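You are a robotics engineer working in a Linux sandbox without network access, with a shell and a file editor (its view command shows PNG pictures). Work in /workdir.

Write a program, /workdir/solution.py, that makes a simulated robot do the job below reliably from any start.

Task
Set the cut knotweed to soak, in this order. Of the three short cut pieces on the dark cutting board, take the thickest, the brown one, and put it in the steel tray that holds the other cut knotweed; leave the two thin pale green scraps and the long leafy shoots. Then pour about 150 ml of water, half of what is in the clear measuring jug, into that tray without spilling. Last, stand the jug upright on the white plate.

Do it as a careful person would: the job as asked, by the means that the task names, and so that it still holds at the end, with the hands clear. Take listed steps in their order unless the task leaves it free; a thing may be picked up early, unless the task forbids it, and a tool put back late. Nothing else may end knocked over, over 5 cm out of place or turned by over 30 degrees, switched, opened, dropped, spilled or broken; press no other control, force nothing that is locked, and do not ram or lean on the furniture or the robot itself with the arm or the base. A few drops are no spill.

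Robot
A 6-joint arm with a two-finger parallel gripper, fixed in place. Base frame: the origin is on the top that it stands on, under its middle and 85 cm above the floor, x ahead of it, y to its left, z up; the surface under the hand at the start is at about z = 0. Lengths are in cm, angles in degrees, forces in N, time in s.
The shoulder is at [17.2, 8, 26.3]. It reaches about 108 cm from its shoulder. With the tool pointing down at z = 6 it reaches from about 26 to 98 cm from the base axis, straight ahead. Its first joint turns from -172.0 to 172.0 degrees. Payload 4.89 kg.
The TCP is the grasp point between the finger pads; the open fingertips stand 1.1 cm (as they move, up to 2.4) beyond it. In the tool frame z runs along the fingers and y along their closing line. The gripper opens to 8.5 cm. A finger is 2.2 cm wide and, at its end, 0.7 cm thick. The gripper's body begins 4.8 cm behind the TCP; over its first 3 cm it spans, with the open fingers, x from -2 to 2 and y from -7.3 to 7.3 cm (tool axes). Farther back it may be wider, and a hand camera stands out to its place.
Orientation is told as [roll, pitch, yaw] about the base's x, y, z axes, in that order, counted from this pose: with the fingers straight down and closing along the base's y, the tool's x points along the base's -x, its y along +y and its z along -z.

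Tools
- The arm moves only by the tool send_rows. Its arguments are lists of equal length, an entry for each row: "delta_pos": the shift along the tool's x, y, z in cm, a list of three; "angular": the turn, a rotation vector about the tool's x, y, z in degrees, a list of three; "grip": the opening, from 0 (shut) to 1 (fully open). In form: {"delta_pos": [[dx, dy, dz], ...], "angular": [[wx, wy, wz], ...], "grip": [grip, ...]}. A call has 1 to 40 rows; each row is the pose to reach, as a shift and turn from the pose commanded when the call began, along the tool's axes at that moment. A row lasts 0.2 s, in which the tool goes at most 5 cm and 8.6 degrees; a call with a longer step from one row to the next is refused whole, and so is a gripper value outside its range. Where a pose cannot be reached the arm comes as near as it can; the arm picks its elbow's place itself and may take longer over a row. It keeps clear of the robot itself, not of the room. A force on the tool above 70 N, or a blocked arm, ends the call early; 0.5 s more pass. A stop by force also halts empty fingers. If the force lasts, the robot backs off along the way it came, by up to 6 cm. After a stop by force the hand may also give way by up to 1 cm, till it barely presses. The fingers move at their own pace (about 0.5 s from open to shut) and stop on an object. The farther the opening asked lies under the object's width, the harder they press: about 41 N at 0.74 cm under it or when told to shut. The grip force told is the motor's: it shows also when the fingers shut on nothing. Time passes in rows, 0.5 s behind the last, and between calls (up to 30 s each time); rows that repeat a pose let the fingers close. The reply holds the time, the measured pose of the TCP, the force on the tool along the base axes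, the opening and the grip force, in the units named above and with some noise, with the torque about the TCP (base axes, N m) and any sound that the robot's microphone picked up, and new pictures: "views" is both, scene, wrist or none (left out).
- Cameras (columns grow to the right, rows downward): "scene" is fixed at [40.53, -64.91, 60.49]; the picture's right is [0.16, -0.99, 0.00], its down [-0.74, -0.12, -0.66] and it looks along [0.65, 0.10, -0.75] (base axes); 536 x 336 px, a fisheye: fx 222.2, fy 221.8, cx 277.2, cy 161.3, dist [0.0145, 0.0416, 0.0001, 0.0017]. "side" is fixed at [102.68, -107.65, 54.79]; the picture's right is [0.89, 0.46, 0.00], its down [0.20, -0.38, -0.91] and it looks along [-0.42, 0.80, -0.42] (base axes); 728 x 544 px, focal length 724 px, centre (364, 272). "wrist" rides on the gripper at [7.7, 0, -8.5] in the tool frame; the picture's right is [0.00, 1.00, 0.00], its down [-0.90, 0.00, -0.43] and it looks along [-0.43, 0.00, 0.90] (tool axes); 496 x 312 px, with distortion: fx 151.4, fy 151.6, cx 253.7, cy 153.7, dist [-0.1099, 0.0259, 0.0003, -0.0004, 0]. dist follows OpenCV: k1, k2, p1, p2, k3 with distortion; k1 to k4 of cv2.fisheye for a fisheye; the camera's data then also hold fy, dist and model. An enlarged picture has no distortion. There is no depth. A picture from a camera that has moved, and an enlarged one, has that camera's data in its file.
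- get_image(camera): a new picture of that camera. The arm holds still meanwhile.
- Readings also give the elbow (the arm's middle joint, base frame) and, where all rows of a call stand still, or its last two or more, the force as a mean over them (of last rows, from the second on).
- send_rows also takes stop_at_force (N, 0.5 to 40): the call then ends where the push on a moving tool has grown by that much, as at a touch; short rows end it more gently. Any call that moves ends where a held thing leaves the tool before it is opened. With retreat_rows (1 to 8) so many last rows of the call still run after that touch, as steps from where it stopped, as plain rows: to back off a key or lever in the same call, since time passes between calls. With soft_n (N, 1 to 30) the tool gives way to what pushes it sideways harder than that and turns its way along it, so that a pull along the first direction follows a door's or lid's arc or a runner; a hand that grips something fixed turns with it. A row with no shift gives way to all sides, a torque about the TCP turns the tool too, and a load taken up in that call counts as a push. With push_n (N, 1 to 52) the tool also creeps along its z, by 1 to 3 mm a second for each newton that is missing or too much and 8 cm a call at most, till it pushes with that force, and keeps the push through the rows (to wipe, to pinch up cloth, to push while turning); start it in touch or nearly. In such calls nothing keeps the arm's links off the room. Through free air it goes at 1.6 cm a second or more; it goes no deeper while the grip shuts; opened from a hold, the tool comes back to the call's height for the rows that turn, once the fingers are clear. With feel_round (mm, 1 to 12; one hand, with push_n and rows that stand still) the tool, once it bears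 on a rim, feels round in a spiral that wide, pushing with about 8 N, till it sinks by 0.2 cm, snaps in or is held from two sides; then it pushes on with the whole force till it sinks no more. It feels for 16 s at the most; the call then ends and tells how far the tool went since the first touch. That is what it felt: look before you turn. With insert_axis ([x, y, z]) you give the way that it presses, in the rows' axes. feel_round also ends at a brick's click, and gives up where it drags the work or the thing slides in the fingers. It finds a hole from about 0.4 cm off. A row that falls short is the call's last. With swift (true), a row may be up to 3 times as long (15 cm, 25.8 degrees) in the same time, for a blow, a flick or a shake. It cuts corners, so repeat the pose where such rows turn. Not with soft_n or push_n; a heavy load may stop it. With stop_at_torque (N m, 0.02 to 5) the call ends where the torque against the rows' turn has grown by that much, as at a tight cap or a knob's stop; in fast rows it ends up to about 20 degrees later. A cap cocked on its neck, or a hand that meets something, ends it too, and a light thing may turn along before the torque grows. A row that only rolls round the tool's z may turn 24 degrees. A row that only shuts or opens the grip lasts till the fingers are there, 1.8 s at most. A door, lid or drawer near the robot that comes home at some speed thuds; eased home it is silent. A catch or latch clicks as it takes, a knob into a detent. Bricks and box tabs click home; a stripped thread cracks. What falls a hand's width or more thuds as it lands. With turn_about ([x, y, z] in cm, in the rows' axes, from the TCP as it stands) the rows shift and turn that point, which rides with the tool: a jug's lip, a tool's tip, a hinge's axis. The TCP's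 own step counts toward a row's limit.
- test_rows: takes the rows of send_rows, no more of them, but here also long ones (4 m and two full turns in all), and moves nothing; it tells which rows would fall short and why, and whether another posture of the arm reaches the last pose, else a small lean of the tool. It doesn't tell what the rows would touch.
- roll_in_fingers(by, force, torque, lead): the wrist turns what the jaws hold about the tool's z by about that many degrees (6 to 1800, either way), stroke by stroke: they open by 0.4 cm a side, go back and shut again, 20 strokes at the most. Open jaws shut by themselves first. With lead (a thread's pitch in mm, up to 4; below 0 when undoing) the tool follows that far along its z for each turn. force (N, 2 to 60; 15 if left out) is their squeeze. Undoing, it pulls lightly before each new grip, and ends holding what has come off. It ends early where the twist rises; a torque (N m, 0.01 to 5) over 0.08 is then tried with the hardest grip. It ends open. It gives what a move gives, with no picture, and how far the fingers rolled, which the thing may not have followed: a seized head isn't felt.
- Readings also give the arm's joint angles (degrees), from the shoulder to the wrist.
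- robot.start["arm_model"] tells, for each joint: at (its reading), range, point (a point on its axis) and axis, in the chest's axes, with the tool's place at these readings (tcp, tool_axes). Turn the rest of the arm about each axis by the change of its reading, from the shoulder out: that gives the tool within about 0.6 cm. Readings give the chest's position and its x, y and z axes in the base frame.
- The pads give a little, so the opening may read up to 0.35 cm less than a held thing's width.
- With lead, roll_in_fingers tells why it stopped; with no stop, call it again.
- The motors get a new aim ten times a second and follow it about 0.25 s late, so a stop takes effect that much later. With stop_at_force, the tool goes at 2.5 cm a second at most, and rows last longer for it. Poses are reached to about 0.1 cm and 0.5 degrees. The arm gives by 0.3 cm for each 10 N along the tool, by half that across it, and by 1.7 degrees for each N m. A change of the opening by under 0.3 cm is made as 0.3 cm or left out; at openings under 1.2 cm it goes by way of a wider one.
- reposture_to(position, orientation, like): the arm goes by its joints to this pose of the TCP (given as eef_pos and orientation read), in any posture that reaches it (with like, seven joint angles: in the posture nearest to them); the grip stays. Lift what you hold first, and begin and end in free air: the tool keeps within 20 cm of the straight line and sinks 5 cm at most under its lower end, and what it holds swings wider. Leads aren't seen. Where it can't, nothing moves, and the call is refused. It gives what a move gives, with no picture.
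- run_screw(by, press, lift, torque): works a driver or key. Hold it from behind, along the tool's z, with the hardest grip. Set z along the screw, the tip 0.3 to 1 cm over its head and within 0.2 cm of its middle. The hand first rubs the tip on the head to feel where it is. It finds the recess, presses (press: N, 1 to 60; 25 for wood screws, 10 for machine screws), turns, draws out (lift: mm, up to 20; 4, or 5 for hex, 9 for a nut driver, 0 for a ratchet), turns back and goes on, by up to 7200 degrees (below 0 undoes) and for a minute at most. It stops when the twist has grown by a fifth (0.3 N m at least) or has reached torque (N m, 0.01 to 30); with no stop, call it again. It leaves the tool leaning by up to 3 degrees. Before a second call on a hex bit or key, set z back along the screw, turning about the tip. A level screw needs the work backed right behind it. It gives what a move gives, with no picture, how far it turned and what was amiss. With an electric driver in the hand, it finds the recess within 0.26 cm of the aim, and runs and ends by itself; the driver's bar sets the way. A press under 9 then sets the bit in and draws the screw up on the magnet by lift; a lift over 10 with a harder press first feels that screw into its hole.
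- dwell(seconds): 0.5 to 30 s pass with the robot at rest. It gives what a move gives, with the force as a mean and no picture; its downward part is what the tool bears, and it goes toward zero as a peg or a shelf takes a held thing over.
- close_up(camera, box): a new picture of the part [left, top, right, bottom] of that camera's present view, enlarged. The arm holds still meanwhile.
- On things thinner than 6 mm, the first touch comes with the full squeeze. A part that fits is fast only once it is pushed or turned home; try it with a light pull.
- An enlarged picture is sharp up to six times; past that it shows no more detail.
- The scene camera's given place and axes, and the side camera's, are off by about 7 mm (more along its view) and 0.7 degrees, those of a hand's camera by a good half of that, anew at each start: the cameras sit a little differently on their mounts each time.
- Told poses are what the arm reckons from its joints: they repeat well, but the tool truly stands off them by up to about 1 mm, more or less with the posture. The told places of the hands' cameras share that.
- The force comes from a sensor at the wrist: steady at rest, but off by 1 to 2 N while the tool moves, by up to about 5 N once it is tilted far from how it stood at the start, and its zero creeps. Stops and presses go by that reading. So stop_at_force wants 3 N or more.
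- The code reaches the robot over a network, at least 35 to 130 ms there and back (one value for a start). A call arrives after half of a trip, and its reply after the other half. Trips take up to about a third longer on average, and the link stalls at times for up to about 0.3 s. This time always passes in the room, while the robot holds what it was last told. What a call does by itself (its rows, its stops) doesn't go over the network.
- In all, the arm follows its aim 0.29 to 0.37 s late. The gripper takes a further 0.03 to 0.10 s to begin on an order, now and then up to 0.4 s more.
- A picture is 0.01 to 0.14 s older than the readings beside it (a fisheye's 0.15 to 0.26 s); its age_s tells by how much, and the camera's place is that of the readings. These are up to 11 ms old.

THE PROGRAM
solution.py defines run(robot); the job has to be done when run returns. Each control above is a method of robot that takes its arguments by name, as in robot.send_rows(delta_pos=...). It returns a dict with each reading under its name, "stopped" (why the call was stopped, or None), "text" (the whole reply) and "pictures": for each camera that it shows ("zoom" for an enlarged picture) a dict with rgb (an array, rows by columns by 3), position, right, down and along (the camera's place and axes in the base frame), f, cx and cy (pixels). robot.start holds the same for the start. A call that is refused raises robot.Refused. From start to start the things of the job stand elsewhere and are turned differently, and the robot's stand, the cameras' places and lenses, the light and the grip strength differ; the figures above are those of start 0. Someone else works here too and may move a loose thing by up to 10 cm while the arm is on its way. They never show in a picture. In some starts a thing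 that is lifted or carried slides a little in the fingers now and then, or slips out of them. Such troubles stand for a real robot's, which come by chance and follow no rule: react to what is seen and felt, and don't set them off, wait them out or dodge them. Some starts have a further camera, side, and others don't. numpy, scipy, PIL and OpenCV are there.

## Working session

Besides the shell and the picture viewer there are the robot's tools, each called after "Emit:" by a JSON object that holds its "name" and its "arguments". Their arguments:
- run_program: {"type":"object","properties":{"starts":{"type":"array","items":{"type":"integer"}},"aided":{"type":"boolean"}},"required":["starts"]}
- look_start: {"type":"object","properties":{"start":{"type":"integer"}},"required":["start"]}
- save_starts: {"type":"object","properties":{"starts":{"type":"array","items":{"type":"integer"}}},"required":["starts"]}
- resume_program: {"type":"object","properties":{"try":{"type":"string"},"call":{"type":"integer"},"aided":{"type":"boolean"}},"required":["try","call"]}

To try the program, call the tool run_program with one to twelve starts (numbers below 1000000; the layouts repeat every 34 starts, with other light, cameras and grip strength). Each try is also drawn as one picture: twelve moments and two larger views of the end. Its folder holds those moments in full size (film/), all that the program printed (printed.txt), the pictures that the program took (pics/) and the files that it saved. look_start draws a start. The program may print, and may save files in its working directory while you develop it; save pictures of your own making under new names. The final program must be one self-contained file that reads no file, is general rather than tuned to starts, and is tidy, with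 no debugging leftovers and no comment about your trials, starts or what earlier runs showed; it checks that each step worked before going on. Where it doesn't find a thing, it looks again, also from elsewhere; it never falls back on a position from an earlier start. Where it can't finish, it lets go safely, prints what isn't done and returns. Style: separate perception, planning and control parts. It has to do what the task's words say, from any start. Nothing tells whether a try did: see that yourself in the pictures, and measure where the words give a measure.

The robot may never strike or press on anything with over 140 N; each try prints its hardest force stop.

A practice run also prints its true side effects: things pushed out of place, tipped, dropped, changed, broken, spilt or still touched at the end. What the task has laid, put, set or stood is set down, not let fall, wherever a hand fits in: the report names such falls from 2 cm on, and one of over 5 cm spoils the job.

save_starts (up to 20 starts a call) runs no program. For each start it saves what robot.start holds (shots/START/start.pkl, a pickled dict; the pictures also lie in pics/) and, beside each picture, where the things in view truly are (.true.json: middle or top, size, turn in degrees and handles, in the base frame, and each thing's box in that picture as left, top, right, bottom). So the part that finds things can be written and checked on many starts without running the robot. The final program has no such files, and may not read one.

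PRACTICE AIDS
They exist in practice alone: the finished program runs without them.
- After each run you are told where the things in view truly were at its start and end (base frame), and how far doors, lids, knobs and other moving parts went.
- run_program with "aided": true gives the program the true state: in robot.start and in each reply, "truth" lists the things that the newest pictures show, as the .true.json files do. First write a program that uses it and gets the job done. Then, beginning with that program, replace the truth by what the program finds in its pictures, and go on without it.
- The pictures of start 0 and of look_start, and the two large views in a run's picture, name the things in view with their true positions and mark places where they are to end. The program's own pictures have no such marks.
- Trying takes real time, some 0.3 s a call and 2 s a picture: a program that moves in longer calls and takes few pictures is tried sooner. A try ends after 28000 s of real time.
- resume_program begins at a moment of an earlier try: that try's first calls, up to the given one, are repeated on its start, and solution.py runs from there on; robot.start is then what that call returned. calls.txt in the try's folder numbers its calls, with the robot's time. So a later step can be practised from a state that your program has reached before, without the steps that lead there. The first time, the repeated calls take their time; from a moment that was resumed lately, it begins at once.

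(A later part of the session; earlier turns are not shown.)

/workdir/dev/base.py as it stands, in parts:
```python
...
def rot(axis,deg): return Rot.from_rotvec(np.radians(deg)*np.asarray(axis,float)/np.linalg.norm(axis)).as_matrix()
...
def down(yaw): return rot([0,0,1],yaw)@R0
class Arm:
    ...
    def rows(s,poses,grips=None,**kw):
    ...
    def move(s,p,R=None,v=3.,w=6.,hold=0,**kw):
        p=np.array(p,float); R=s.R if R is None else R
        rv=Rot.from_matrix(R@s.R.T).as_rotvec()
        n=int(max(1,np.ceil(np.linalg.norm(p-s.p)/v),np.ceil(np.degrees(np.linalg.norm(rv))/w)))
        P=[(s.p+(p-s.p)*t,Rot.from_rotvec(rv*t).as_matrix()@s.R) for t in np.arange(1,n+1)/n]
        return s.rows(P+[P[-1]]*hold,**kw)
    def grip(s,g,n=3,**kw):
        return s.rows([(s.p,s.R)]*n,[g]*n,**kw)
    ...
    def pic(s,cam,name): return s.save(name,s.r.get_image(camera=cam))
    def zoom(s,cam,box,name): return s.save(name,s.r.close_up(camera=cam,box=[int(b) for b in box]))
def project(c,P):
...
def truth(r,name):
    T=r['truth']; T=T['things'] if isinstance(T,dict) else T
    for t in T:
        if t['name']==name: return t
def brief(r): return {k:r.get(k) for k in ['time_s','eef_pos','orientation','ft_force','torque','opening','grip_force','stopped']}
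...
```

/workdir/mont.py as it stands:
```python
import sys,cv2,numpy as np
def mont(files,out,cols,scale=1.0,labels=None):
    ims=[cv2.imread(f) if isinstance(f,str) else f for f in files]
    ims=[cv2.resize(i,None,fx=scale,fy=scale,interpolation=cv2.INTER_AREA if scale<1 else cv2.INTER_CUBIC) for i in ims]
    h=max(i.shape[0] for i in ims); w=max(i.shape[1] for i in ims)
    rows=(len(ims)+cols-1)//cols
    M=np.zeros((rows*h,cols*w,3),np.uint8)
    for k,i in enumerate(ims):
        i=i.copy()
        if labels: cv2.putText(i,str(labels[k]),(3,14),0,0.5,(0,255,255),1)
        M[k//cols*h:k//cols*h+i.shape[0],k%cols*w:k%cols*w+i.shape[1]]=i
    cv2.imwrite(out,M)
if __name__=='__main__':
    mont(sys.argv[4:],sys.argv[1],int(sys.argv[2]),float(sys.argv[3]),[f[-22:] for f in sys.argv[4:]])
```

View /workdir/v/a.png

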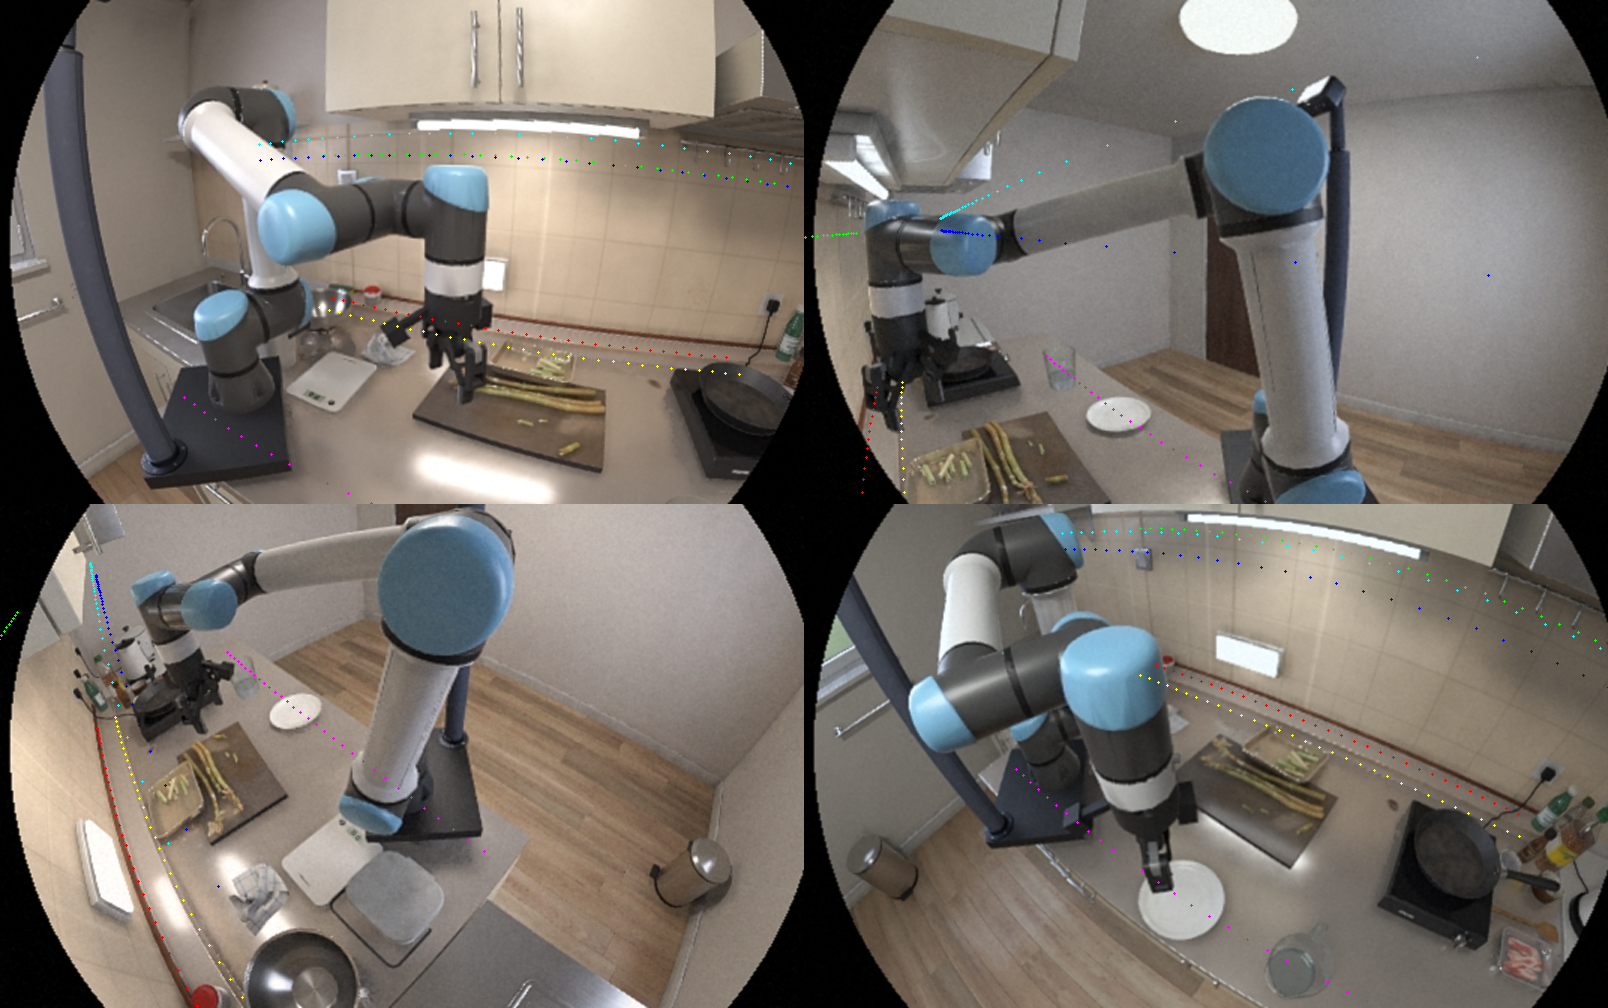

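```bash
cd /workdir; cat >> dev/base.py <<'E'
Z=np.array([0,0,1.]); U=np.array([1,-1,0])/2**.5; V=np.array([1,1,0])/2**.5
def hv(deg): return np.array([np.cos(np.radians(deg)),np.sin(np.radians(deg)),0.])
def wrap(a): return (a+180)%360-180
def ik(p,R):
    z=R[:,2]; W=p-24.2*z-[6,0,26.3]; rho=np.hypot(W[0],W[1])
    q1=np.arctan2(W[1],W[0])-np.arcsin(13.4/rho); e=np.array([np.cos(q1),np.sin(q1),0]); n=np.cross(Z,e)
    w=np.cross(z,n); w/=np.linalg.norm(w)
    a,b=(W-10*w)@e,(W-10*w)[2]; d=np.hypot(a,b)
    c4=(d*d-42.5**2-39.2**2)/(2*42.5*39.2); q4=np.arccos(np.clip(c4,-1,1))
    q2=np.arctan2(a,b)-np.arctan2(39.2*np.sin(q4),42.5+39.2*np.cos(q4))
    psi=np.arctan2(-w[2],w@e); q5=q2+q4-psi; q6=np.arccos(z@n)
    q7=np.arctan2(np.cross(-w,R[:,0])@z,-w@R[:,0])
    return np.degrees([q1,q2,q4,q5,q6,q7]),81.7-d
def jugpose(r):
    t=truth(r,'measuring jug'); return t and {k:t[k] for k in ('centre','yaw','tilt','handles','foot_top_z')}
E
cat > dev/p3.py <<'E'
def weigh(robot,t=3):
    r=robot.dwell(seconds=t); return r['mean force'],r['torque']
def run(robot):
    A=Arm(robot)
    t=truth(robot.start,'measuring jug'); tr=truth(robot.start,'steel tray')
    h=hv(t['yaw']); ax=np.array(t['centre'][:2]+[0])-1.35*h
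    R=down(t['yaw']+180)
    p=ax+9.4*h+10.5*Z
    print(ik(p,R))
    A.move(p+[0,0,16],R); print(A.last['joint angles'],ik(A.p,A.R))
    A.pic('wrist','a')
    A.grip(0.65)
    print('empty',[weigh(robot,3) for i in range(4)])
    A.move(p,v=2,hold=2); A.pic('wrist','b')
    A.rows([(A.p,A.R)]*6,np.linspace(0.55,0.3,6)); A.grip(0.0,4); print(brief(A.last)); 
    print(jugpose(A.pic('side','c')))
    A.move(p+[0,0,3],v=0.7,hold=2); print(brief(A.last)); print(jugpose(A.pic('side','d')))
    A.move(p+[0,0,16],v=1.5,hold=2)
    for tt in (1,1,3,3,3,10,10,10,30): print('full',tt,weigh(robot,tt))
    print(jugpose(A.pic('side','e')))
    A.pic('wrist','f')
    # pour
    lip_t=A.R.T@(ax-7.35*h+14.3*Z-p)
    Rp=down(135); d=hv(135); k=np.cross(Z,d)
    L=np.array(tr['centre'][:2]+[0.])
    def pose(th,z):
        R=rot(k,th)@Rp; return L+z*Z-R@lip_t,R
    A.move(*pose(0,25),v=2,w=4,hold=2); print(A.last['text'])
    A.pic('wrist','g')
    print('0',[weigh(robot,3) for i in range(3)])
    A.rows([pose(th,np.interp(th,[0,45],[25,17])) for th in np.linspace(0,45,20)[1:]])
    print('45',[weigh(robot,3) for i in range(3)]); print(jugpose(A.pic('side','h')))
    th0=45
    for th in (52,56,58,60,62,64,66,68,70,72):
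        A.rows([pose(a,np.interp(a,[45,60,72],[17,13,11])) for a in np.linspace(th0,th,int(th-th0)+1)[1:]]); th0=th
        print(th,[weigh(robot,2)[0] for i in range(2)],A.last['orientation'])
        if th in(60,66,72): print(jugpose(A.pic('side','i%d'%th)))
    A.pic('wrist','j')
    A.rows([pose(a,np.interp(a,[45,60,72],[17,13,11])) for a in np.linspace(72,45,12)[1:]])
    print('45',[weigh(robot,3) for i in range(3)])
    A.rows([pose(th,np.interp(th,[0,45],[25,17])) for th in np.linspace(45,0,20)[1:]])
    print('0',[weigh(robot,3) for i in range(3)]); print(jugpose(A.pic('side','k')))
    pl=truth(robot.start,'side plate')
    R=down(130); q=np.array(pl['centre'][:2]+[11.4])+9.4*R[:,0]
    A.move(q+[0,0,10],R,v=2); A.pic('wrist','l')
    A.move(q+[0,0,1.5],v=1.5); A.move(q-[0,0,1],v=0.2,stop_at_force=3); print(brief(A.last))
    print(weigh(robot,1))
    A.grip(0.7); A.move(A.p+[0,0,15]); print(jugpose(A.pic('side','m'))); print('empty',[weigh(robot,3) for i in range(3)])
E
cat dev/base.py dev/p3.py > solution.py; python3 - <<'E'
import sys; sys.path.insert(0,'/workdir/dev')
from base import *
print(ik(np.array([40.99,-26,31.37]),down(0)))
print(ik(np.array([65.83,-65.37,28.04]),down(-39.5)))
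for y in (47,90,135,130): print(ik(np.array([79,-10,20.]),down(y)))
print(ik(np.array([83,-7,28.]),rot(np.cross(Z,hv(135)),72)@down(135)))
E
```

```text
(array([-54.51709167,  -7.49877486, 116.66001324, 109.16123839,
        90.        , -54.51709167]), np.float64(38.71352641698569))
(array([-56.23089985,  71.51575848,   0.        ,  71.51575848,
        90.        , -16.73089985]), np.float64(-0.11834299276853244))
(array([-18.27849386,  38.41145848,  74.72362697, 113.13508545,
        90.        , -65.27849386]), np.float64(16.73239565148789))
(array([ -18.27849386,   38.41145848,   74.72362697,  113.13508545,
         90.        , -108.27849386]), np.float64(16.73239565148789))
(array([ -18.27849386,   38.41145848,   74.72362697,  113.13508545,
         90.        , -153.27849386]), np.float64(16.73239565148789))
(array([ -18.27849386,   38.41145848,   74.72362697,  113.13508545,
         90.        , -148.27849386]), np.float64(16.73239565148789))
(array([  -3.916006  ,   45.67902794,   93.57575536,  205.93523221,
        128.68224445, -164.9213644 ]), np.float64(25.708222414674275))
```

```bash
cd /workdir; sed -i 's/R=down(130); q=/R=down(70); q=/; s/Rp=down(135); d=hv(135)/Rp=down(128); d=hv(128)/' dev/p3.py; cat dev/base.py dev/p3.py > solution.py
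```

```text
(no output)
```

Emit:
{"name": "run_program", "arguments": {"starts": [17], "aided": true}}

```text
start 17: the program ran to its end; ended at 261 s after 90 calls; force stops 0; side effects: jug tipped; spilled 298 ml or g; something was spilt; picture: runs/006_start17/film.png
truly, at the start (base frame, cm): knotweed piece middle [55.9, -14.9, 2.6], turned 80.0 degrees; steel tray middle [79.0, -3.0, 2.6], turned -52.0 degrees; measuring jug middle [65.7, -56.6, 7.3], turned -133.0 degrees; side plate middle [32.7, -33.1, 1.0], turned 119.0 degrees; thin knotweed offcut middle [61.8, -20.4, 2.3], turned 126.0 degrees; fifth length of the stout knotweed shoot middle [62.1, -8.7, 2.7], turned 140.0 degrees; leafy tip of the slender knotweed shoot middle [59.1, -4.7, 3.4], turned 159.0 degrees; fourth length of the stout knotweed shoot middle [65.5, -11.8, 2.8], turned 133.0 degrees; knotweed stub middle [65.9, -22.1, 2.3], turned 143.0 degrees; sixth length of the stout knotweed shoot middle [58.5, -5.4, 2.6], turned 136.0 degrees; third length of the stout knotweed shoot middle [68.8, -15.6, 2.8], turned 130.0 degrees; fourth length of the slender knotweed shoot middle [66.0, -9.9, 2.5], turned 135.0 degrees; cutting board middle [64.4, -14.2, 1.0], turned -51.0 degrees; third length of the slender knotweed shoot middle [69.1, -13.3, 2.6], turned 130.0 degrees; leafy tip of the stout knotweed shoot middle [55.1, -1.0, 2.8], turned 134.0 degrees; third length of the split knotweed shoot middle [67.0, -7.0, 2.6], turned 131.0 degrees
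truly, at the end (base frame, cm): knotweed piece middle [55.9, -14.9, 2.6], turned 80.0 degrees; steel tray middle [79.0, -3.0, 2.6], turned -52.0 degrees; measuring jug middle [54.8, -50.1, 4.8], turned 151.0 degrees; side plate middle [32.7, -33.1, 1.0], turned 119.0 degrees
truly, parts that move: induction plate heat dial turns from 210 (shut) to 0 (open) degrees: 210 at the start, 210 to 210 on the way, 210 at the end
97.4, 89.9, -148.0]
elbow: [39.0, -11.4, 50.5]
joints allow a turn about the tool's z of: [320.0, -20.0]
chest position: [-0.0, 0.01, 26.3]
chest axes: [[1.0, 0.0, 0.0], [0.0, 1.0, 0.0], [0.0, 0.0, 1.0]]
0 [([-0.34, -0.38, 0.49], [0.02, -0.05, 0.0]), ([-0.34, -0.35, 0.51], [0.01, -0.05, 0.0]), ([-0.35, -0.33, 0.52], [0.0, -0.07, 0.0])]
45 [([0.21, 0.07, -0.94], [-0.05, -0.15, -0.05]), ([0.23, 0.11, -0.99], [-0.07, -0.1, -0.09]), ([0.2, 0.14, -1.0], [-0.08, -0.13, -0.08])]
{'centre': [54.8, -50.1, 4.8], 'yaw': 151.0, 'tilt': 86, 'handles': [[48.9, -46.0, 1.3]], 'foot_top_z': [-4.9, 14.6]}
52 [[0.22, 0.32, -0.49], [0.24, 0.32, -0.48]] [0.2, 52.0, 128.2]
56 [[0.58, -0.12, -1.23], [0.54, -0.05, -1.22]] [0.1, 55.7, 128.2]
58 [[0.08, 0.71, -1.38], [0.08, 0.74, -1.36]] [0.3, 58.0, 128.4]
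60 [[-0.24, 0.09, -1.16], [-0.26, 0.09, -1.15]] [0.2, 59.9, 128.3]
{'centre': [54.8, -50.1, 4.8], 'yaw': 151.0, 'tilt': 86, 'handles': [[48.9, -46.0, 1.3]], 'foot_top_z': [-4.9, 14.6]}
62 [[-0.27, 0.36, -1.01], [-0.26, 0.36, -1.03]] [0.2, 61.9, 128.4]
64 [[0.18, 0.76, -1.33], [0.15, 0.71, -1.29]] [0.3, 63.7, 128.4]
66 [[0.1, 0.61, -1.73], [0.07, 0.64, -1.79]] [-0.6, 65.8, 127.6]
{'centre': [54.8, -50.1, 4.8], 'yaw': 151.0, 'tilt': 86, 'handles': [[48.9, -46.0, 1.3]], 'foot_top_z': [-4.9, 14.6]}
68 [[-0.08, 0.64, -1.42], [-0.1, 0.63, -1.42]] [0.5, 68.0, 128.6]
70 [[0.0, 0.4, -1.7], [-0.01, 0.43, -1.71]] [0.5, 69.9, 128.7]
72 [[0.08, 0.7, -1.84], [0.08, 0.69, -1.84]] [0.6, 71.8, 128.8]
{'centre': [54.8, -50.1, 4.8], 'yaw': 151.0, 'tilt': 86, 'handles': [[48.9, -46.0, 1.3]], 'foot_top_z': [-4.9, 14.6]}
45 [([-0.01, 0.51, -0.77], [-0.06, -0.1, -0.06]), ([0.0, 0.51, -0.77], [-0.08, -0.1, -0.08]), ([0.02, 0.49, -0.82], [-0.08, -0.09, -0.09])]
0 [([-0.17, -0.07, 0.04], [0.01, -0.04, 0.02]), ([-0.2, -0.1, 0.09], [0.03, -0.04, 0.02]), ([-0.18, -0.07, 0.14], [0.0, -0.01, 0.02])]
{'centre': [54.8, -50.1, 4.8], 'yaw': 151.0, 'tilt': 86, 'handles': [[48.9, -46.0, 1.3]], 'foot_top_z': [-4.9, 14.6]}
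{'time_s': 245.1, 'eef_pos': [29.46, -42.01, 10.46], 'orientation': [0.1, 0.0, 70.2], 'ft_force': [-0.1, -0.1, 0.3], 'torque': [-0.01, -0.01, 0.01], 'opening': 0.0, 'grip_force': 16.2, 'stopped': None}
([-0.11, -0.1, 0.55], [0.0, -0.01, 0.01])
{'centre': [54.8, -50.1, 4.8], 'yaw': 151.0, 'tilt': 86, 'handles': [[48.9, -46.0, 1.3]], 'foot_top_z': [-4.9, 14.6]}
empty [([-0.16, -0.08, 0.01], [-0.02, 0.0, -0.01]), ([-0.14, -0.09, 0.01], [0.02, 0.03, -0.01]), ([-0.15, -0.12, -0.04], [0.04, -0.01, 0.0])]
```

```bash
cd /workdir; head -24 runs/006_start17/printed.txt | cut -c1-330; ls runs/006_start17/pics | grep png | head -12; python3 - <<'E'
import pickle,cv2
from mont import mont
L=lambda n:list(pickle.load(open(f'runs/006_start17/{n}.pkl','rb'))['pictures'].values())[0]['rgb'][...,::-1]
mont([L('a'),L('b'),L('f')]+[cv2.resize(L(n)[200:544,330:728],(398,344)) for n in 'cde'],'v/a.png',3)
E
```

```text
(array([ -58.3792746 ,   56.4990379 ,   56.09073552,  112.58977342,
         90.        , -105.3792746 ]), np.float64(9.576883977622856))
[-58.4, 50.1, 0.0, 44.0, 93.8, 90.0, -105.1] (array([ -58.3792746 ,   49.96955815,   44.32546019,   94.29501834,
         90.        , -105.3792746 ]), np.float64(6.026068789990333))
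empty [([-0.53, 0.19, -0.07], [-0.02, -0.06, 0.0]), ([-0.5, 0.13, -0.05], [0.0, -0.04, 0.01]), ([-0.53, 0.11, -0.03], [-0.03, -0.03, 0.01]), ([-0.56, 0.07, -0.11], [0.01, -0.09, 0.02])]
{'time_s': 26.0, 'eef_pos': [60.17, -62.52, 10.53], 'orientation': [0.0, 0.0, 47.2], 'ft_force': [-0.8, -0.1, 0.3], 'torque': [-0.05, -0.06, 0.03], 'opening': 2.2, 'grip_force': 20.6, 'stopped': None}
{'centre': [65.7, -56.6, 7.3], 'yaw': -133.0, 'tilt': 0, 'handles': [[60.2, -62.4, 8.0]], 'foot_top_z': [0.0, 14.5]}
{'time_s': 28.1, 'eef_pos': [60.19, -62.57, 13.55], 'orientation': [0.1, 0.1, 47.2], 'ft_force': [-0.4, -0.3, -1.7], 'torque': [-0.03, 0.09, 0.01], 'opening': 2.2, 'grip_force': 20.6, 'stopped': None}
{'centre': [65.4, -56.9, 8.5], 'yaw': -133.0, 'tilt': 13, 'handles': [[60.2, -62.5, 11.0]], 'foot_top_z': [-0.6, 17.6]}
STOPPED stopped in row 8: the held thing left the tool; the commanded pose is now the measured one
full 1 ([-0.2, 0.27, -0.46], [-0.03, -0.02, -0.01])
full 1 ([-0.17, 0.29, -0.42], [-0.04, -0.02, -0.01])
full 3 ([-0.18, 0.22, -0.39], [0.0, 0.0, -0.01])
full 3 ([-0.21, 0.15, -0.33], [-0.02, -0.04, -0.01])
full 3 ([-0.18, 0.17, -0.36], [-0.04, -0.04, -0.01])
full 10 ([-0.16, 0.13, -0.39], [0.0, -0.04, -0.02])
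full 10 ([-0.17, 0.09, -0.41], [-0.01, -0.03, -0.02])
full 10 ([-0.17, 0.06, -0.45], [0.0, 0.0, -0.01])
full 30 ([-0.12, -0.08, -0.31], [0.01, 0.02, -0.02])
{'centre': [54.8, -50.1, 4.8], 'yaw': 151.0, 'tilt': 86, 'handles': [[48.9, -46.0, 1.3]], 'foot_top_z': [-4.9, 14.6]}
time_s: 113.2
eef_pos: [89.21, -16.22, 21.19]
orientation: [0.0, -0.2, 127.9]
ft_force: [-0.4, -0.4, 0.6]
000_scene.png
000_side.png
000_wrist.png
002_wrist.png
012_wrist.png
016_side.png
018_side.png
036_side.png
037_wrist.png
040_wrist.png
051_side.png
067_side.png
```

View /workdir/v/a.png

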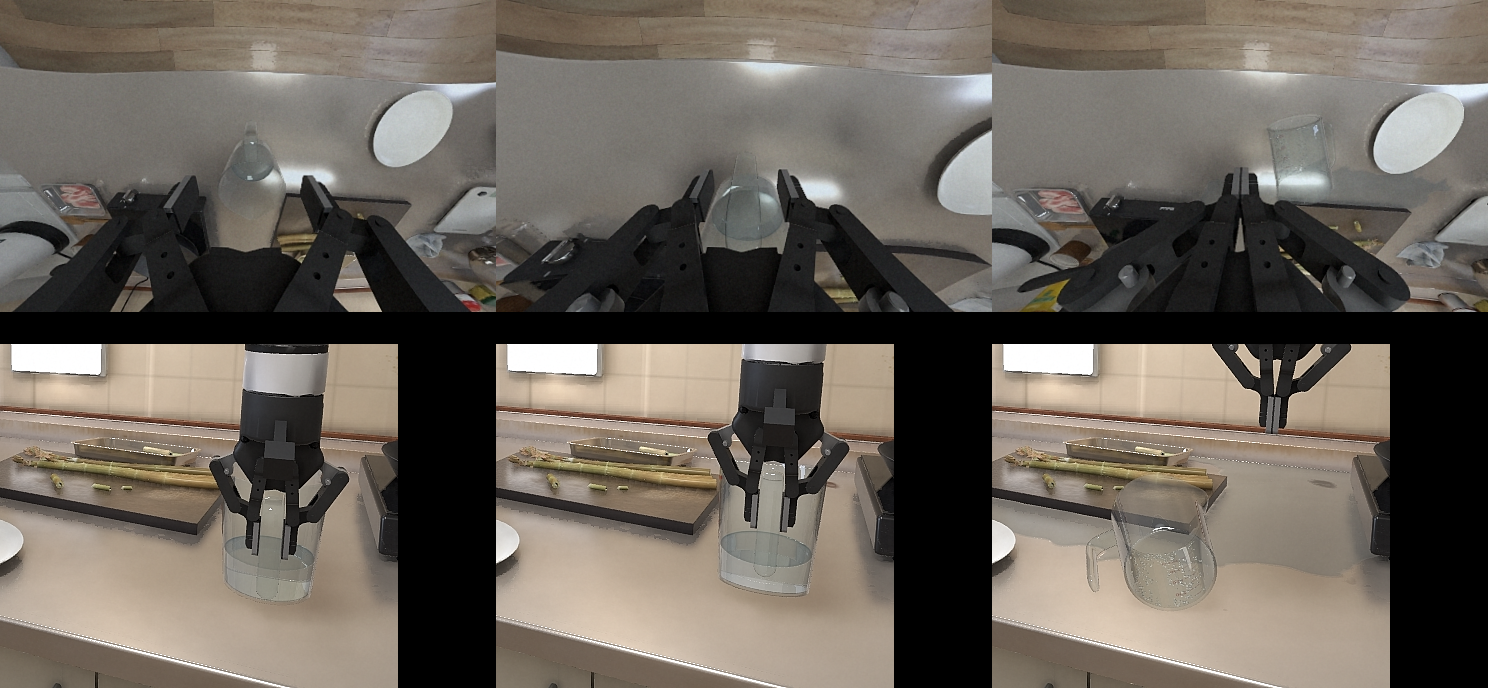

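```bash
cd /workdir; cat > dev/p4.py <<'E'
def weigh(robot,t=2):
    r=robot.dwell(seconds=t); return r['mean force'],r['torque']
def run(robot):
    A=Arm(robot)
    t=truth(robot.start,'measuring jug'); tr=truth(robot.start,'steel tray')
    h=hv(t['yaw']); ax=np.array(t['centre'][:2]+[0])-1.35*h
    R=down(t['yaw']+90)
    R=rot(np.cross(Z,h),3.0)@R
    p=ax+7.8*h+10.7*Z
    def jp(n):
        r=A.pic('side',n); j=jugpose(r); print(n,j['tilt'],j['yaw'],'handle in tool',(A.R.T@(j['handles'][0]-np.array(r['eef_pos']))).round(1),'centre',(A.R.T@(j['centre']-np.array(r['eef_pos']))).round(1),r['opening'],r['grip_force'],r['orientation'])
    A.move(p+[0,0,16],R); print(A.last['joint angles'])
    A.pic('wrist','a')
    A.grip(0.8)
    print('empty',weigh(robot))
    A.move(p,v=2,hold=2); A.pic('wrist','b')
    A.rows([(A.p,A.R)]*6,np.linspace(0.75,0.5,6)); A.grip(0.0,4); print(brief(A.last)); 
    jp('c')
    A.move(p+[0,0,3],v=0.7,hold=2); print(brief(A.last)); jp('d')
    A.move(p+[0,0,16],v=1.5,hold=2)
    if A.last['stopped']: return
    print('full',weigh(robot))
    jp('e')
    A.pic('wrist','f')
    lip_t=A.R.T@(ax-7.35*h+14.3*Z-p)
    d=hv(130); Rp=rot(Z,130-180-t['yaw'])@R; k=np.cross(Z,d)
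    L=np.array(tr['centre'][:2]+[0.])
    def pose(th,z):
        R=rot(k,th)@Rp; return L+z*Z-R@lip_t,R
    A.move(*pose(0,25),v=2,w=4,hold=2); print(A.last['joint angles'])
    A.pic('wrist','g')
    print('0',weigh(robot)); jp('g2')
    A.rows([pose(th,np.interp(th,[0,45],[25,17])) for th in np.linspace(0,45,20)[1:]])
    print('45',weigh(robot)); jp('h');A.pic('wrist','hw')
    th0=45
    for th in (52,56,58,60,62,64,66,68,70,72):
        A.rows([pose(a,np.interp(a,[45,60,72],[17,13,11])) for a in np.linspace(th0,th,int(th-th0)+1)[1:]]); th0=th
        print(th,[weigh(robot,1.5)[0] for i in range(2)],A.last['orientation'])
        if th in(60,66,72): jp('i%d'%th);A.pic('wrist','iw%d'%th)
    A.rows([pose(a,np.interp(a,[45,60,72],[17,13,11])) for a in np.linspace(72,45,12)[1:]])
    print('45',weigh(robot))
    A.rows([pose(th,np.interp(th,[0,45],[25,17])) for th in np.linspace(45,0,20)[1:]])
    print('0',weigh(robot)); jp('k')
    pl=truth(robot.start,'side plate')
    q=np.array(pl['centre'][:2]+[11.6])+7.8*h
    A.move(q+[0,0,10],R,v=2); A.pic('wrist','l')
    A.move(q+[0,0,1.5],v=1.5); A.move(q-[0,0,1],v=0.2,stop_at_force=3); print(brief(A.last))
    print(weigh(robot,1))
    A.grip(0.75); A.move(A.p+[0,0,15]); jp('m'); print('empty',weigh(robot))
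    c=robot.start['pictures']['side']; u=project(c,pl['centre'][:2]+[7])[0]
    A.zoom('side',[u[0]-100,u[1]-75,u[0]+100,u[1]+75],'n')
E
cat dev/base.py dev/p4.py > solution.py
```

```text
(no output)
```

Emit:
{"name": "run_program", "arguments": {"starts": [17], "aided": true}}

```text
start 17: the program crashed; ended at 20 s after 9 calls; force stops 0; side effects: jug is still touched; picture: runs/007_start17/film.png
truly, at the start (base frame, cm): knotweed piece middle [55.9, -14.9, 2.6], turned 80.0 degrees; steel tray middle [79.0, -3.0, 2.6], turned -52.0 degrees; measuring jug middle [65.7, -56.6, 7.3], turned -133.0 degrees; side plate middle [32.7, -33.1, 1.0], turned 119.0 degrees; thin knotweed offcut middle [61.8, -20.4, 2.3], turned 126.0 degrees; fifth length of the stout knotweed shoot middle [62.1, -8.7, 2.7], turned 140.0 degrees; leafy tip of the slender knotweed shoot middle [59.1, -4.7, 3.4], turned 159.0 degrees; fourth length of the stout knotweed shoot middle [65.5, -11.8, 2.8], turned 133.0 degrees; knotweed stub middle [65.9, -22.1, 2.3], turned 143.0 degrees; sixth length of the stout knotweed shoot middle [58.5, -5.4, 2.6], turned 136.0 degrees; third length of the stout knotweed shoot middle [68.8, -15.6, 2.8], turned 130.0 degrees; fourth length of the slender knotweed shoot middle [66.0, -9.9, 2.5], turned 135.0 degrees; cutting board middle [64.4, -14.2, 1.0], turned -51.0 degrees; third length of the slender knotweed shoot middle [69.1, -13.3, 2.6], turned 130.0 degrees; leafy tip of the stout knotweed shoot middle [55.1, -1.0, 2.8], turned 134.0 degrees; third length of the split knotweed shoot middle [67.0, -7.0, 2.6], turned 131.0 degrees
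truly, at the end (base frame, cm): knotweed piece middle [55.9, -14.9, 2.6], turned 80.0 degrees; steel tray middle [79.0, -3.0, 2.6], turned -52.0 degrees; measuring jug middle [65.6, -56.8, 7.4], turned -133.0 degrees; side plate middle [32.7, -33.1, 1.0], turned 119.0 degrees; knotweed stub middle [65.9, -22.1, 2.3], turned 143.0 degrees; butt end of the stout knotweed shoot middle [77.3, -25.1, 2.8], turned 141.0 degrees; induction plate heat dial middle [100.7, -71.8, 3.7], turned to 210.0 degrees (shut 210.0, open 0.0); thin knotweed offcut middle [61.8, -20.4, 2.3], turned 126.0 degrees; butt end of the slender knotweed shoot middle [78.6, -23.6, 2.8], turned 140.0 degrees; second length of the stout knotweed shoot middle [72.1, -19.8, 2.8], turned 127.0 degrees
truly, parts that move: induction plate heat dial turns from 210 (shut) to 0 (open) degrees: 210 at the start, 210 to 210 on the way, 210 at the end
[-58.2, 49.9, 0.0, 44.1, 93.1, 87.2, -15.2]
empty ([-0.48, 0.11, 0.26], [0.0, -0.03, 0.01])
{'time_s': 19.6, 'eef_pos': [61.32, -61.36, 10.78], 'orientation': [2.7, 0.1, -42.9], 'ft_force': [-0.2, -0.8, 0.2], 'torque': [-0.16, 0.07, -0.01], 'opening': 4.99, 'grip_force': 20.6, 'stopped': None}
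Traceback (most recent call last):
  File "solution.py", line 104, in run
    jp('c')
    ~~^^^^^
  File "solution.py", line 97, in jp
    r=A.pic('side',n); j=jugpose(r); print(n,j['tilt'],j['yaw'],'handle in tool',(A.R.T@(j['handles'][0]-np.array(r['eef_pos']))).round(1),'centre',(A.R.T@(j['centre']-np.array(r['eef_pos']))).round(1),r['opening'],r['grip_force'],r['orientation'])
                                                                                                                  ~^^^^^^^^^^^
KeyError: 'eef_pos'
```

```bash
cd /workdir; sed -i "s/r=A.pic('side',n); j=jugpose(r); print/j=jugpose(A.pic('side',n)); r=A.last; print/; s/p=ax+7.8\*h/p=ax+7.6*h/" dev/p4.py; cat dev/base.py dev/p4.py > solution.py
```

```text
(no output)
```

Emit:
{"name": "run_program", "arguments": {"starts": [17], "aided": true}}

```text
start 17: the program ran to its end; ended at 126 s after 74 calls; force stops 0; side effects: none; picture: runs/008_start17/film.png
truly, at the start (base frame, cm): knotweed piece middle [55.9, -14.9, 2.6], turned 80.0 degrees; steel tray middle [79.0, -3.0, 2.6], turned -52.0 degrees; measuring jug middle [65.7, -56.6, 7.3], turned -133.0 degrees; side plate middle [32.7, -33.1, 1.0], turned 119.0 degrees; thin knotweed offcut middle [61.8, -20.4, 2.3], turned 126.0 degrees; fifth length of the stout knotweed shoot middle [62.1, -8.7, 2.7], turned 140.0 degrees; leafy tip of the slender knotweed shoot middle [59.1, -4.7, 3.4], turned 159.0 degrees; fourth length of the stout knotweed shoot middle [65.5, -11.8, 2.8], turned 133.0 degrees; knotweed stub middle [65.9, -22.1, 2.3], turned 143.0 degrees; sixth length of the stout knotweed shoot middle [58.5, -5.4, 2.6], turned 136.0 degrees; third length of the stout knotweed shoot middle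 [68.8, -15.6, 2.8], turned 130.0 degrees; fourth length of the slender knotweed shoot middle [66.0, -9.9, 2.5], turned 135.0 degrees; cutting board middle [64.4, -14.2, 1.0], turned -51.0 degrees; third length of the slender knotweed shoot middle [69.1, -13.3, 2.6], turned 130.0 degrees; leafy tip of the stout knotweed shoot middle [55.1, -1.0, 2.8], turned 134.0 degrees; third length of the split knotweed shoot middle [67.0, -7.0, 2.6], turned 131.0 degrees
truly, at the end (base frame, cm): knotweed piece middle [55.9, -14.9, 2.6], turned 80.0 degrees; steel tray middle [79.1, -3.0, 2.6], turned -52.0 degrees; measuring jug middle [31.6, -34.3, 7.9], turned -131.0 degrees; side plate middle [32.7, -33.1, 1.0], turned 119.0 degrees
truly, parts that move: induction plate heat dial turns from 210 (shut) to 0 (open) degrees: 210 at the start, 210 to 210 on the way, 210 at the end; kitchen scale tare button slides from 0 (shut) to 2 (open) mm: -0 at the start, -0 to -0 on the way, -0 at the end
0.1, -5.2], 'torque': [-0.27, 0.2, -0.02], 'opening': 5.08, 'grip_force': 19.7, 'stopped': None}
d 2 -133.0 handle in tool [-0.  -2.   2.8] centre [-0.   6.   3.7] 5.08 19.7 [3.0, 0.2, -42.9]
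full ([-0.15, 0.07, -4.64], [-0.26, 0.22, 0.0])
e 2 -133.0 handle in tool [-0.  -2.   2.8] centre [-0.   6.   3.7] 5.08 19.8 [3.0, 0.2, -42.9]
[-19.6, 55.2, 0.0, 41.4, 94.1, 88.3, -59.6]
0 ([-0.17, 0.02, -4.05], [-0.25, -0.24, 0.01])
g2 1 -50.0 handle in tool [ 0.  -2.   3.3] centre [0.  6.1 4.2] 4.88 20.9 [3.1, -0.1, 39.9]
45 ([-0.31, -0.1, -5.34], [-0.06, -0.18, -0.02])
h 43 -50.0 handle in tool [-0.  -1.9  3.3] centre [-0.   6.1  4.2] 4.88 20.0 [-41.6, -0.1, 40.1]
52 [[0.23, 0.23, -5.79], [0.23, 0.23, -5.78]] [-48.9, -0.1, 39.8]
56 [[0.03, 0.4, -5.6], [0.05, 0.39, -5.66]] [-53.1, 0.0, 40.0]
58 [[0.02, 0.47, -6.15], [0.01, 0.47, -6.13]] [-55.1, 0.1, 39.9]
60 [[0.23, 0.24, -5.87], [0.24, 0.25, -5.86]] [-57.0, 0.1, 40.0]
i60 59 -50.0 handle in tool [-0.  -1.9  3.3] centre [-0.   6.   4.3] 4.88 20.7 [-57.0, 0.1, 40.0]
62 [[-0.17, 0.36, -5.68], [-0.17, 0.36, -5.56]] [-59.0, -0.2, 40.0]
64 [[-0.05, 0.33, -5.62], [-0.03, 0.32, -5.51]] [-60.8, -0.1, 40.0]
66 [[-0.16, 0.28, -5.3], [-0.13, 0.25, -5.12]] [-63.0, 0.0, 40.1]
i66 65 -49.0 handle in tool [-0.1 -2.   3.3] centre [0.  6.1 4.2] 4.88 20.9 [-63.0, 0.0, 40.1]
68 [[-0.04, 0.16, -4.62], [-0.04, 0.07, -4.51]] [-64.8, 0.1, 40.1]
70 [[0.04, 0.96, -4.65], [0.03, 0.95, -4.55]] [-66.9, -0.1, 40.1]
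72 [[-0.13, 0.42, -4.33], [-0.15, 0.47, -4.21]] [-69.0, 0.1, 40.1]
i72 71 -49.0 handle in tool [-0.1 -2.   3.2] centre [-0.1  6.1  4.2] 4.88 20.9 [-69.0, 0.1, 40.1]
45 ([-0.02, -0.02, -3.36], [-0.07, -0.09, -0.08])
0 ([-0.53, -0.42, -2.72], [-0.1, -0.22, -0.01])
k 1 -50.0 handle in tool [-0.1 -2.   3.3] centre [0.  6.  4.3] 4.88 20.6 [2.9, 0.2, 39.9]
STOPPED stopped in row 7: the force on the tool changed by as much as was asked; the commanded pose now lies on the row's line, as far along as the tool got
{'time_s': 118.5, 'eef_pos': [27.38, -38.79, 12.3], 'orientation': [3.0, -0.1, -43.0], 'ft_force': [-0.1, -0.4, -2.2], 'torque': [-0.12, 0.15, 0.01], 'opening': 4.88, 'grip_force': 20.0, 'stopped': "stopped in row 7: the force on the tool changed by as much as was asked; the commanded pose now lies on the row's line, as far along as the tool got"}
([-0.17, -0.44, -2.27], [-0.1, 0.15, 0.02])
m 0 -131.0 handle in tool [-0.4 -2.8 18.6] centre [ 0.   5.1 19.7] 6.45 0.1 [3.0, -0.1, -43.0]
empty ([0.11, -0.42, -0.08], [0.05, 0.01, -0.02])
```

```bash
cd /workdir; head -6 runs/008_start17/printed.txt | cut -c1-250; python3 - <<'E'
import pickle,cv2
from mont import mont
L=lambda n:list(pickle.load(open(f'runs/008_start17/{n}.pkl','rb'))['pictures'].values())[0]['rgb'][...,::-1]
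mont([L(n) for n in ['a','b','f','g','hw','iw60','iw66','iw72','l']]+[cv2.resize(L(n)[130:442,150:646],(496,312)) for n in ['i66','i72']]+[cv2.resize(L('n'),(417,312))],'v/a.png',3)
E
```

```text
[-58.0, 49.7, 0.0, 44.3, 93.2, 87.3, -15.1]
empty ([-0.01, -0.36, 0.28], [0.06, 0.01, 0.01])
{'time_s': 15.6, 'eef_pos': [61.43, -61.21, 10.8], 'orientation': [2.6, 0.0, -42.9], 'ft_force': [-0.2, -0.6, 0.6], 'torque': [-0.18, 0.09, 0.01], 'opening': 5.08, 'grip_force': 19.8, 'stopped': None}
c 1 -133.0 handle in tool [ 0.  -2.1  2.8] centre [0.  6.  3.8] 5.08 19.8 [2.6, 0.0, -42.9]
{'time_s': 17.8, 'eef_pos': [61.34, -61.22, 13.72], 'orientation': [3.0, 0.2, -42.9], 'ft_force': [-0.2, 0.1, -5.2], 'torque': [-0.27, 0.2, -0.02], 'opening': 5.08, 'grip_force': 19.7, 'stopped': None}
d 2 -133.0 handle in tool [-0.  -2.   2.8] centre [-0.   6.   3.7] 5.08 19.7 [3.0, 0.2, -42.9]
```

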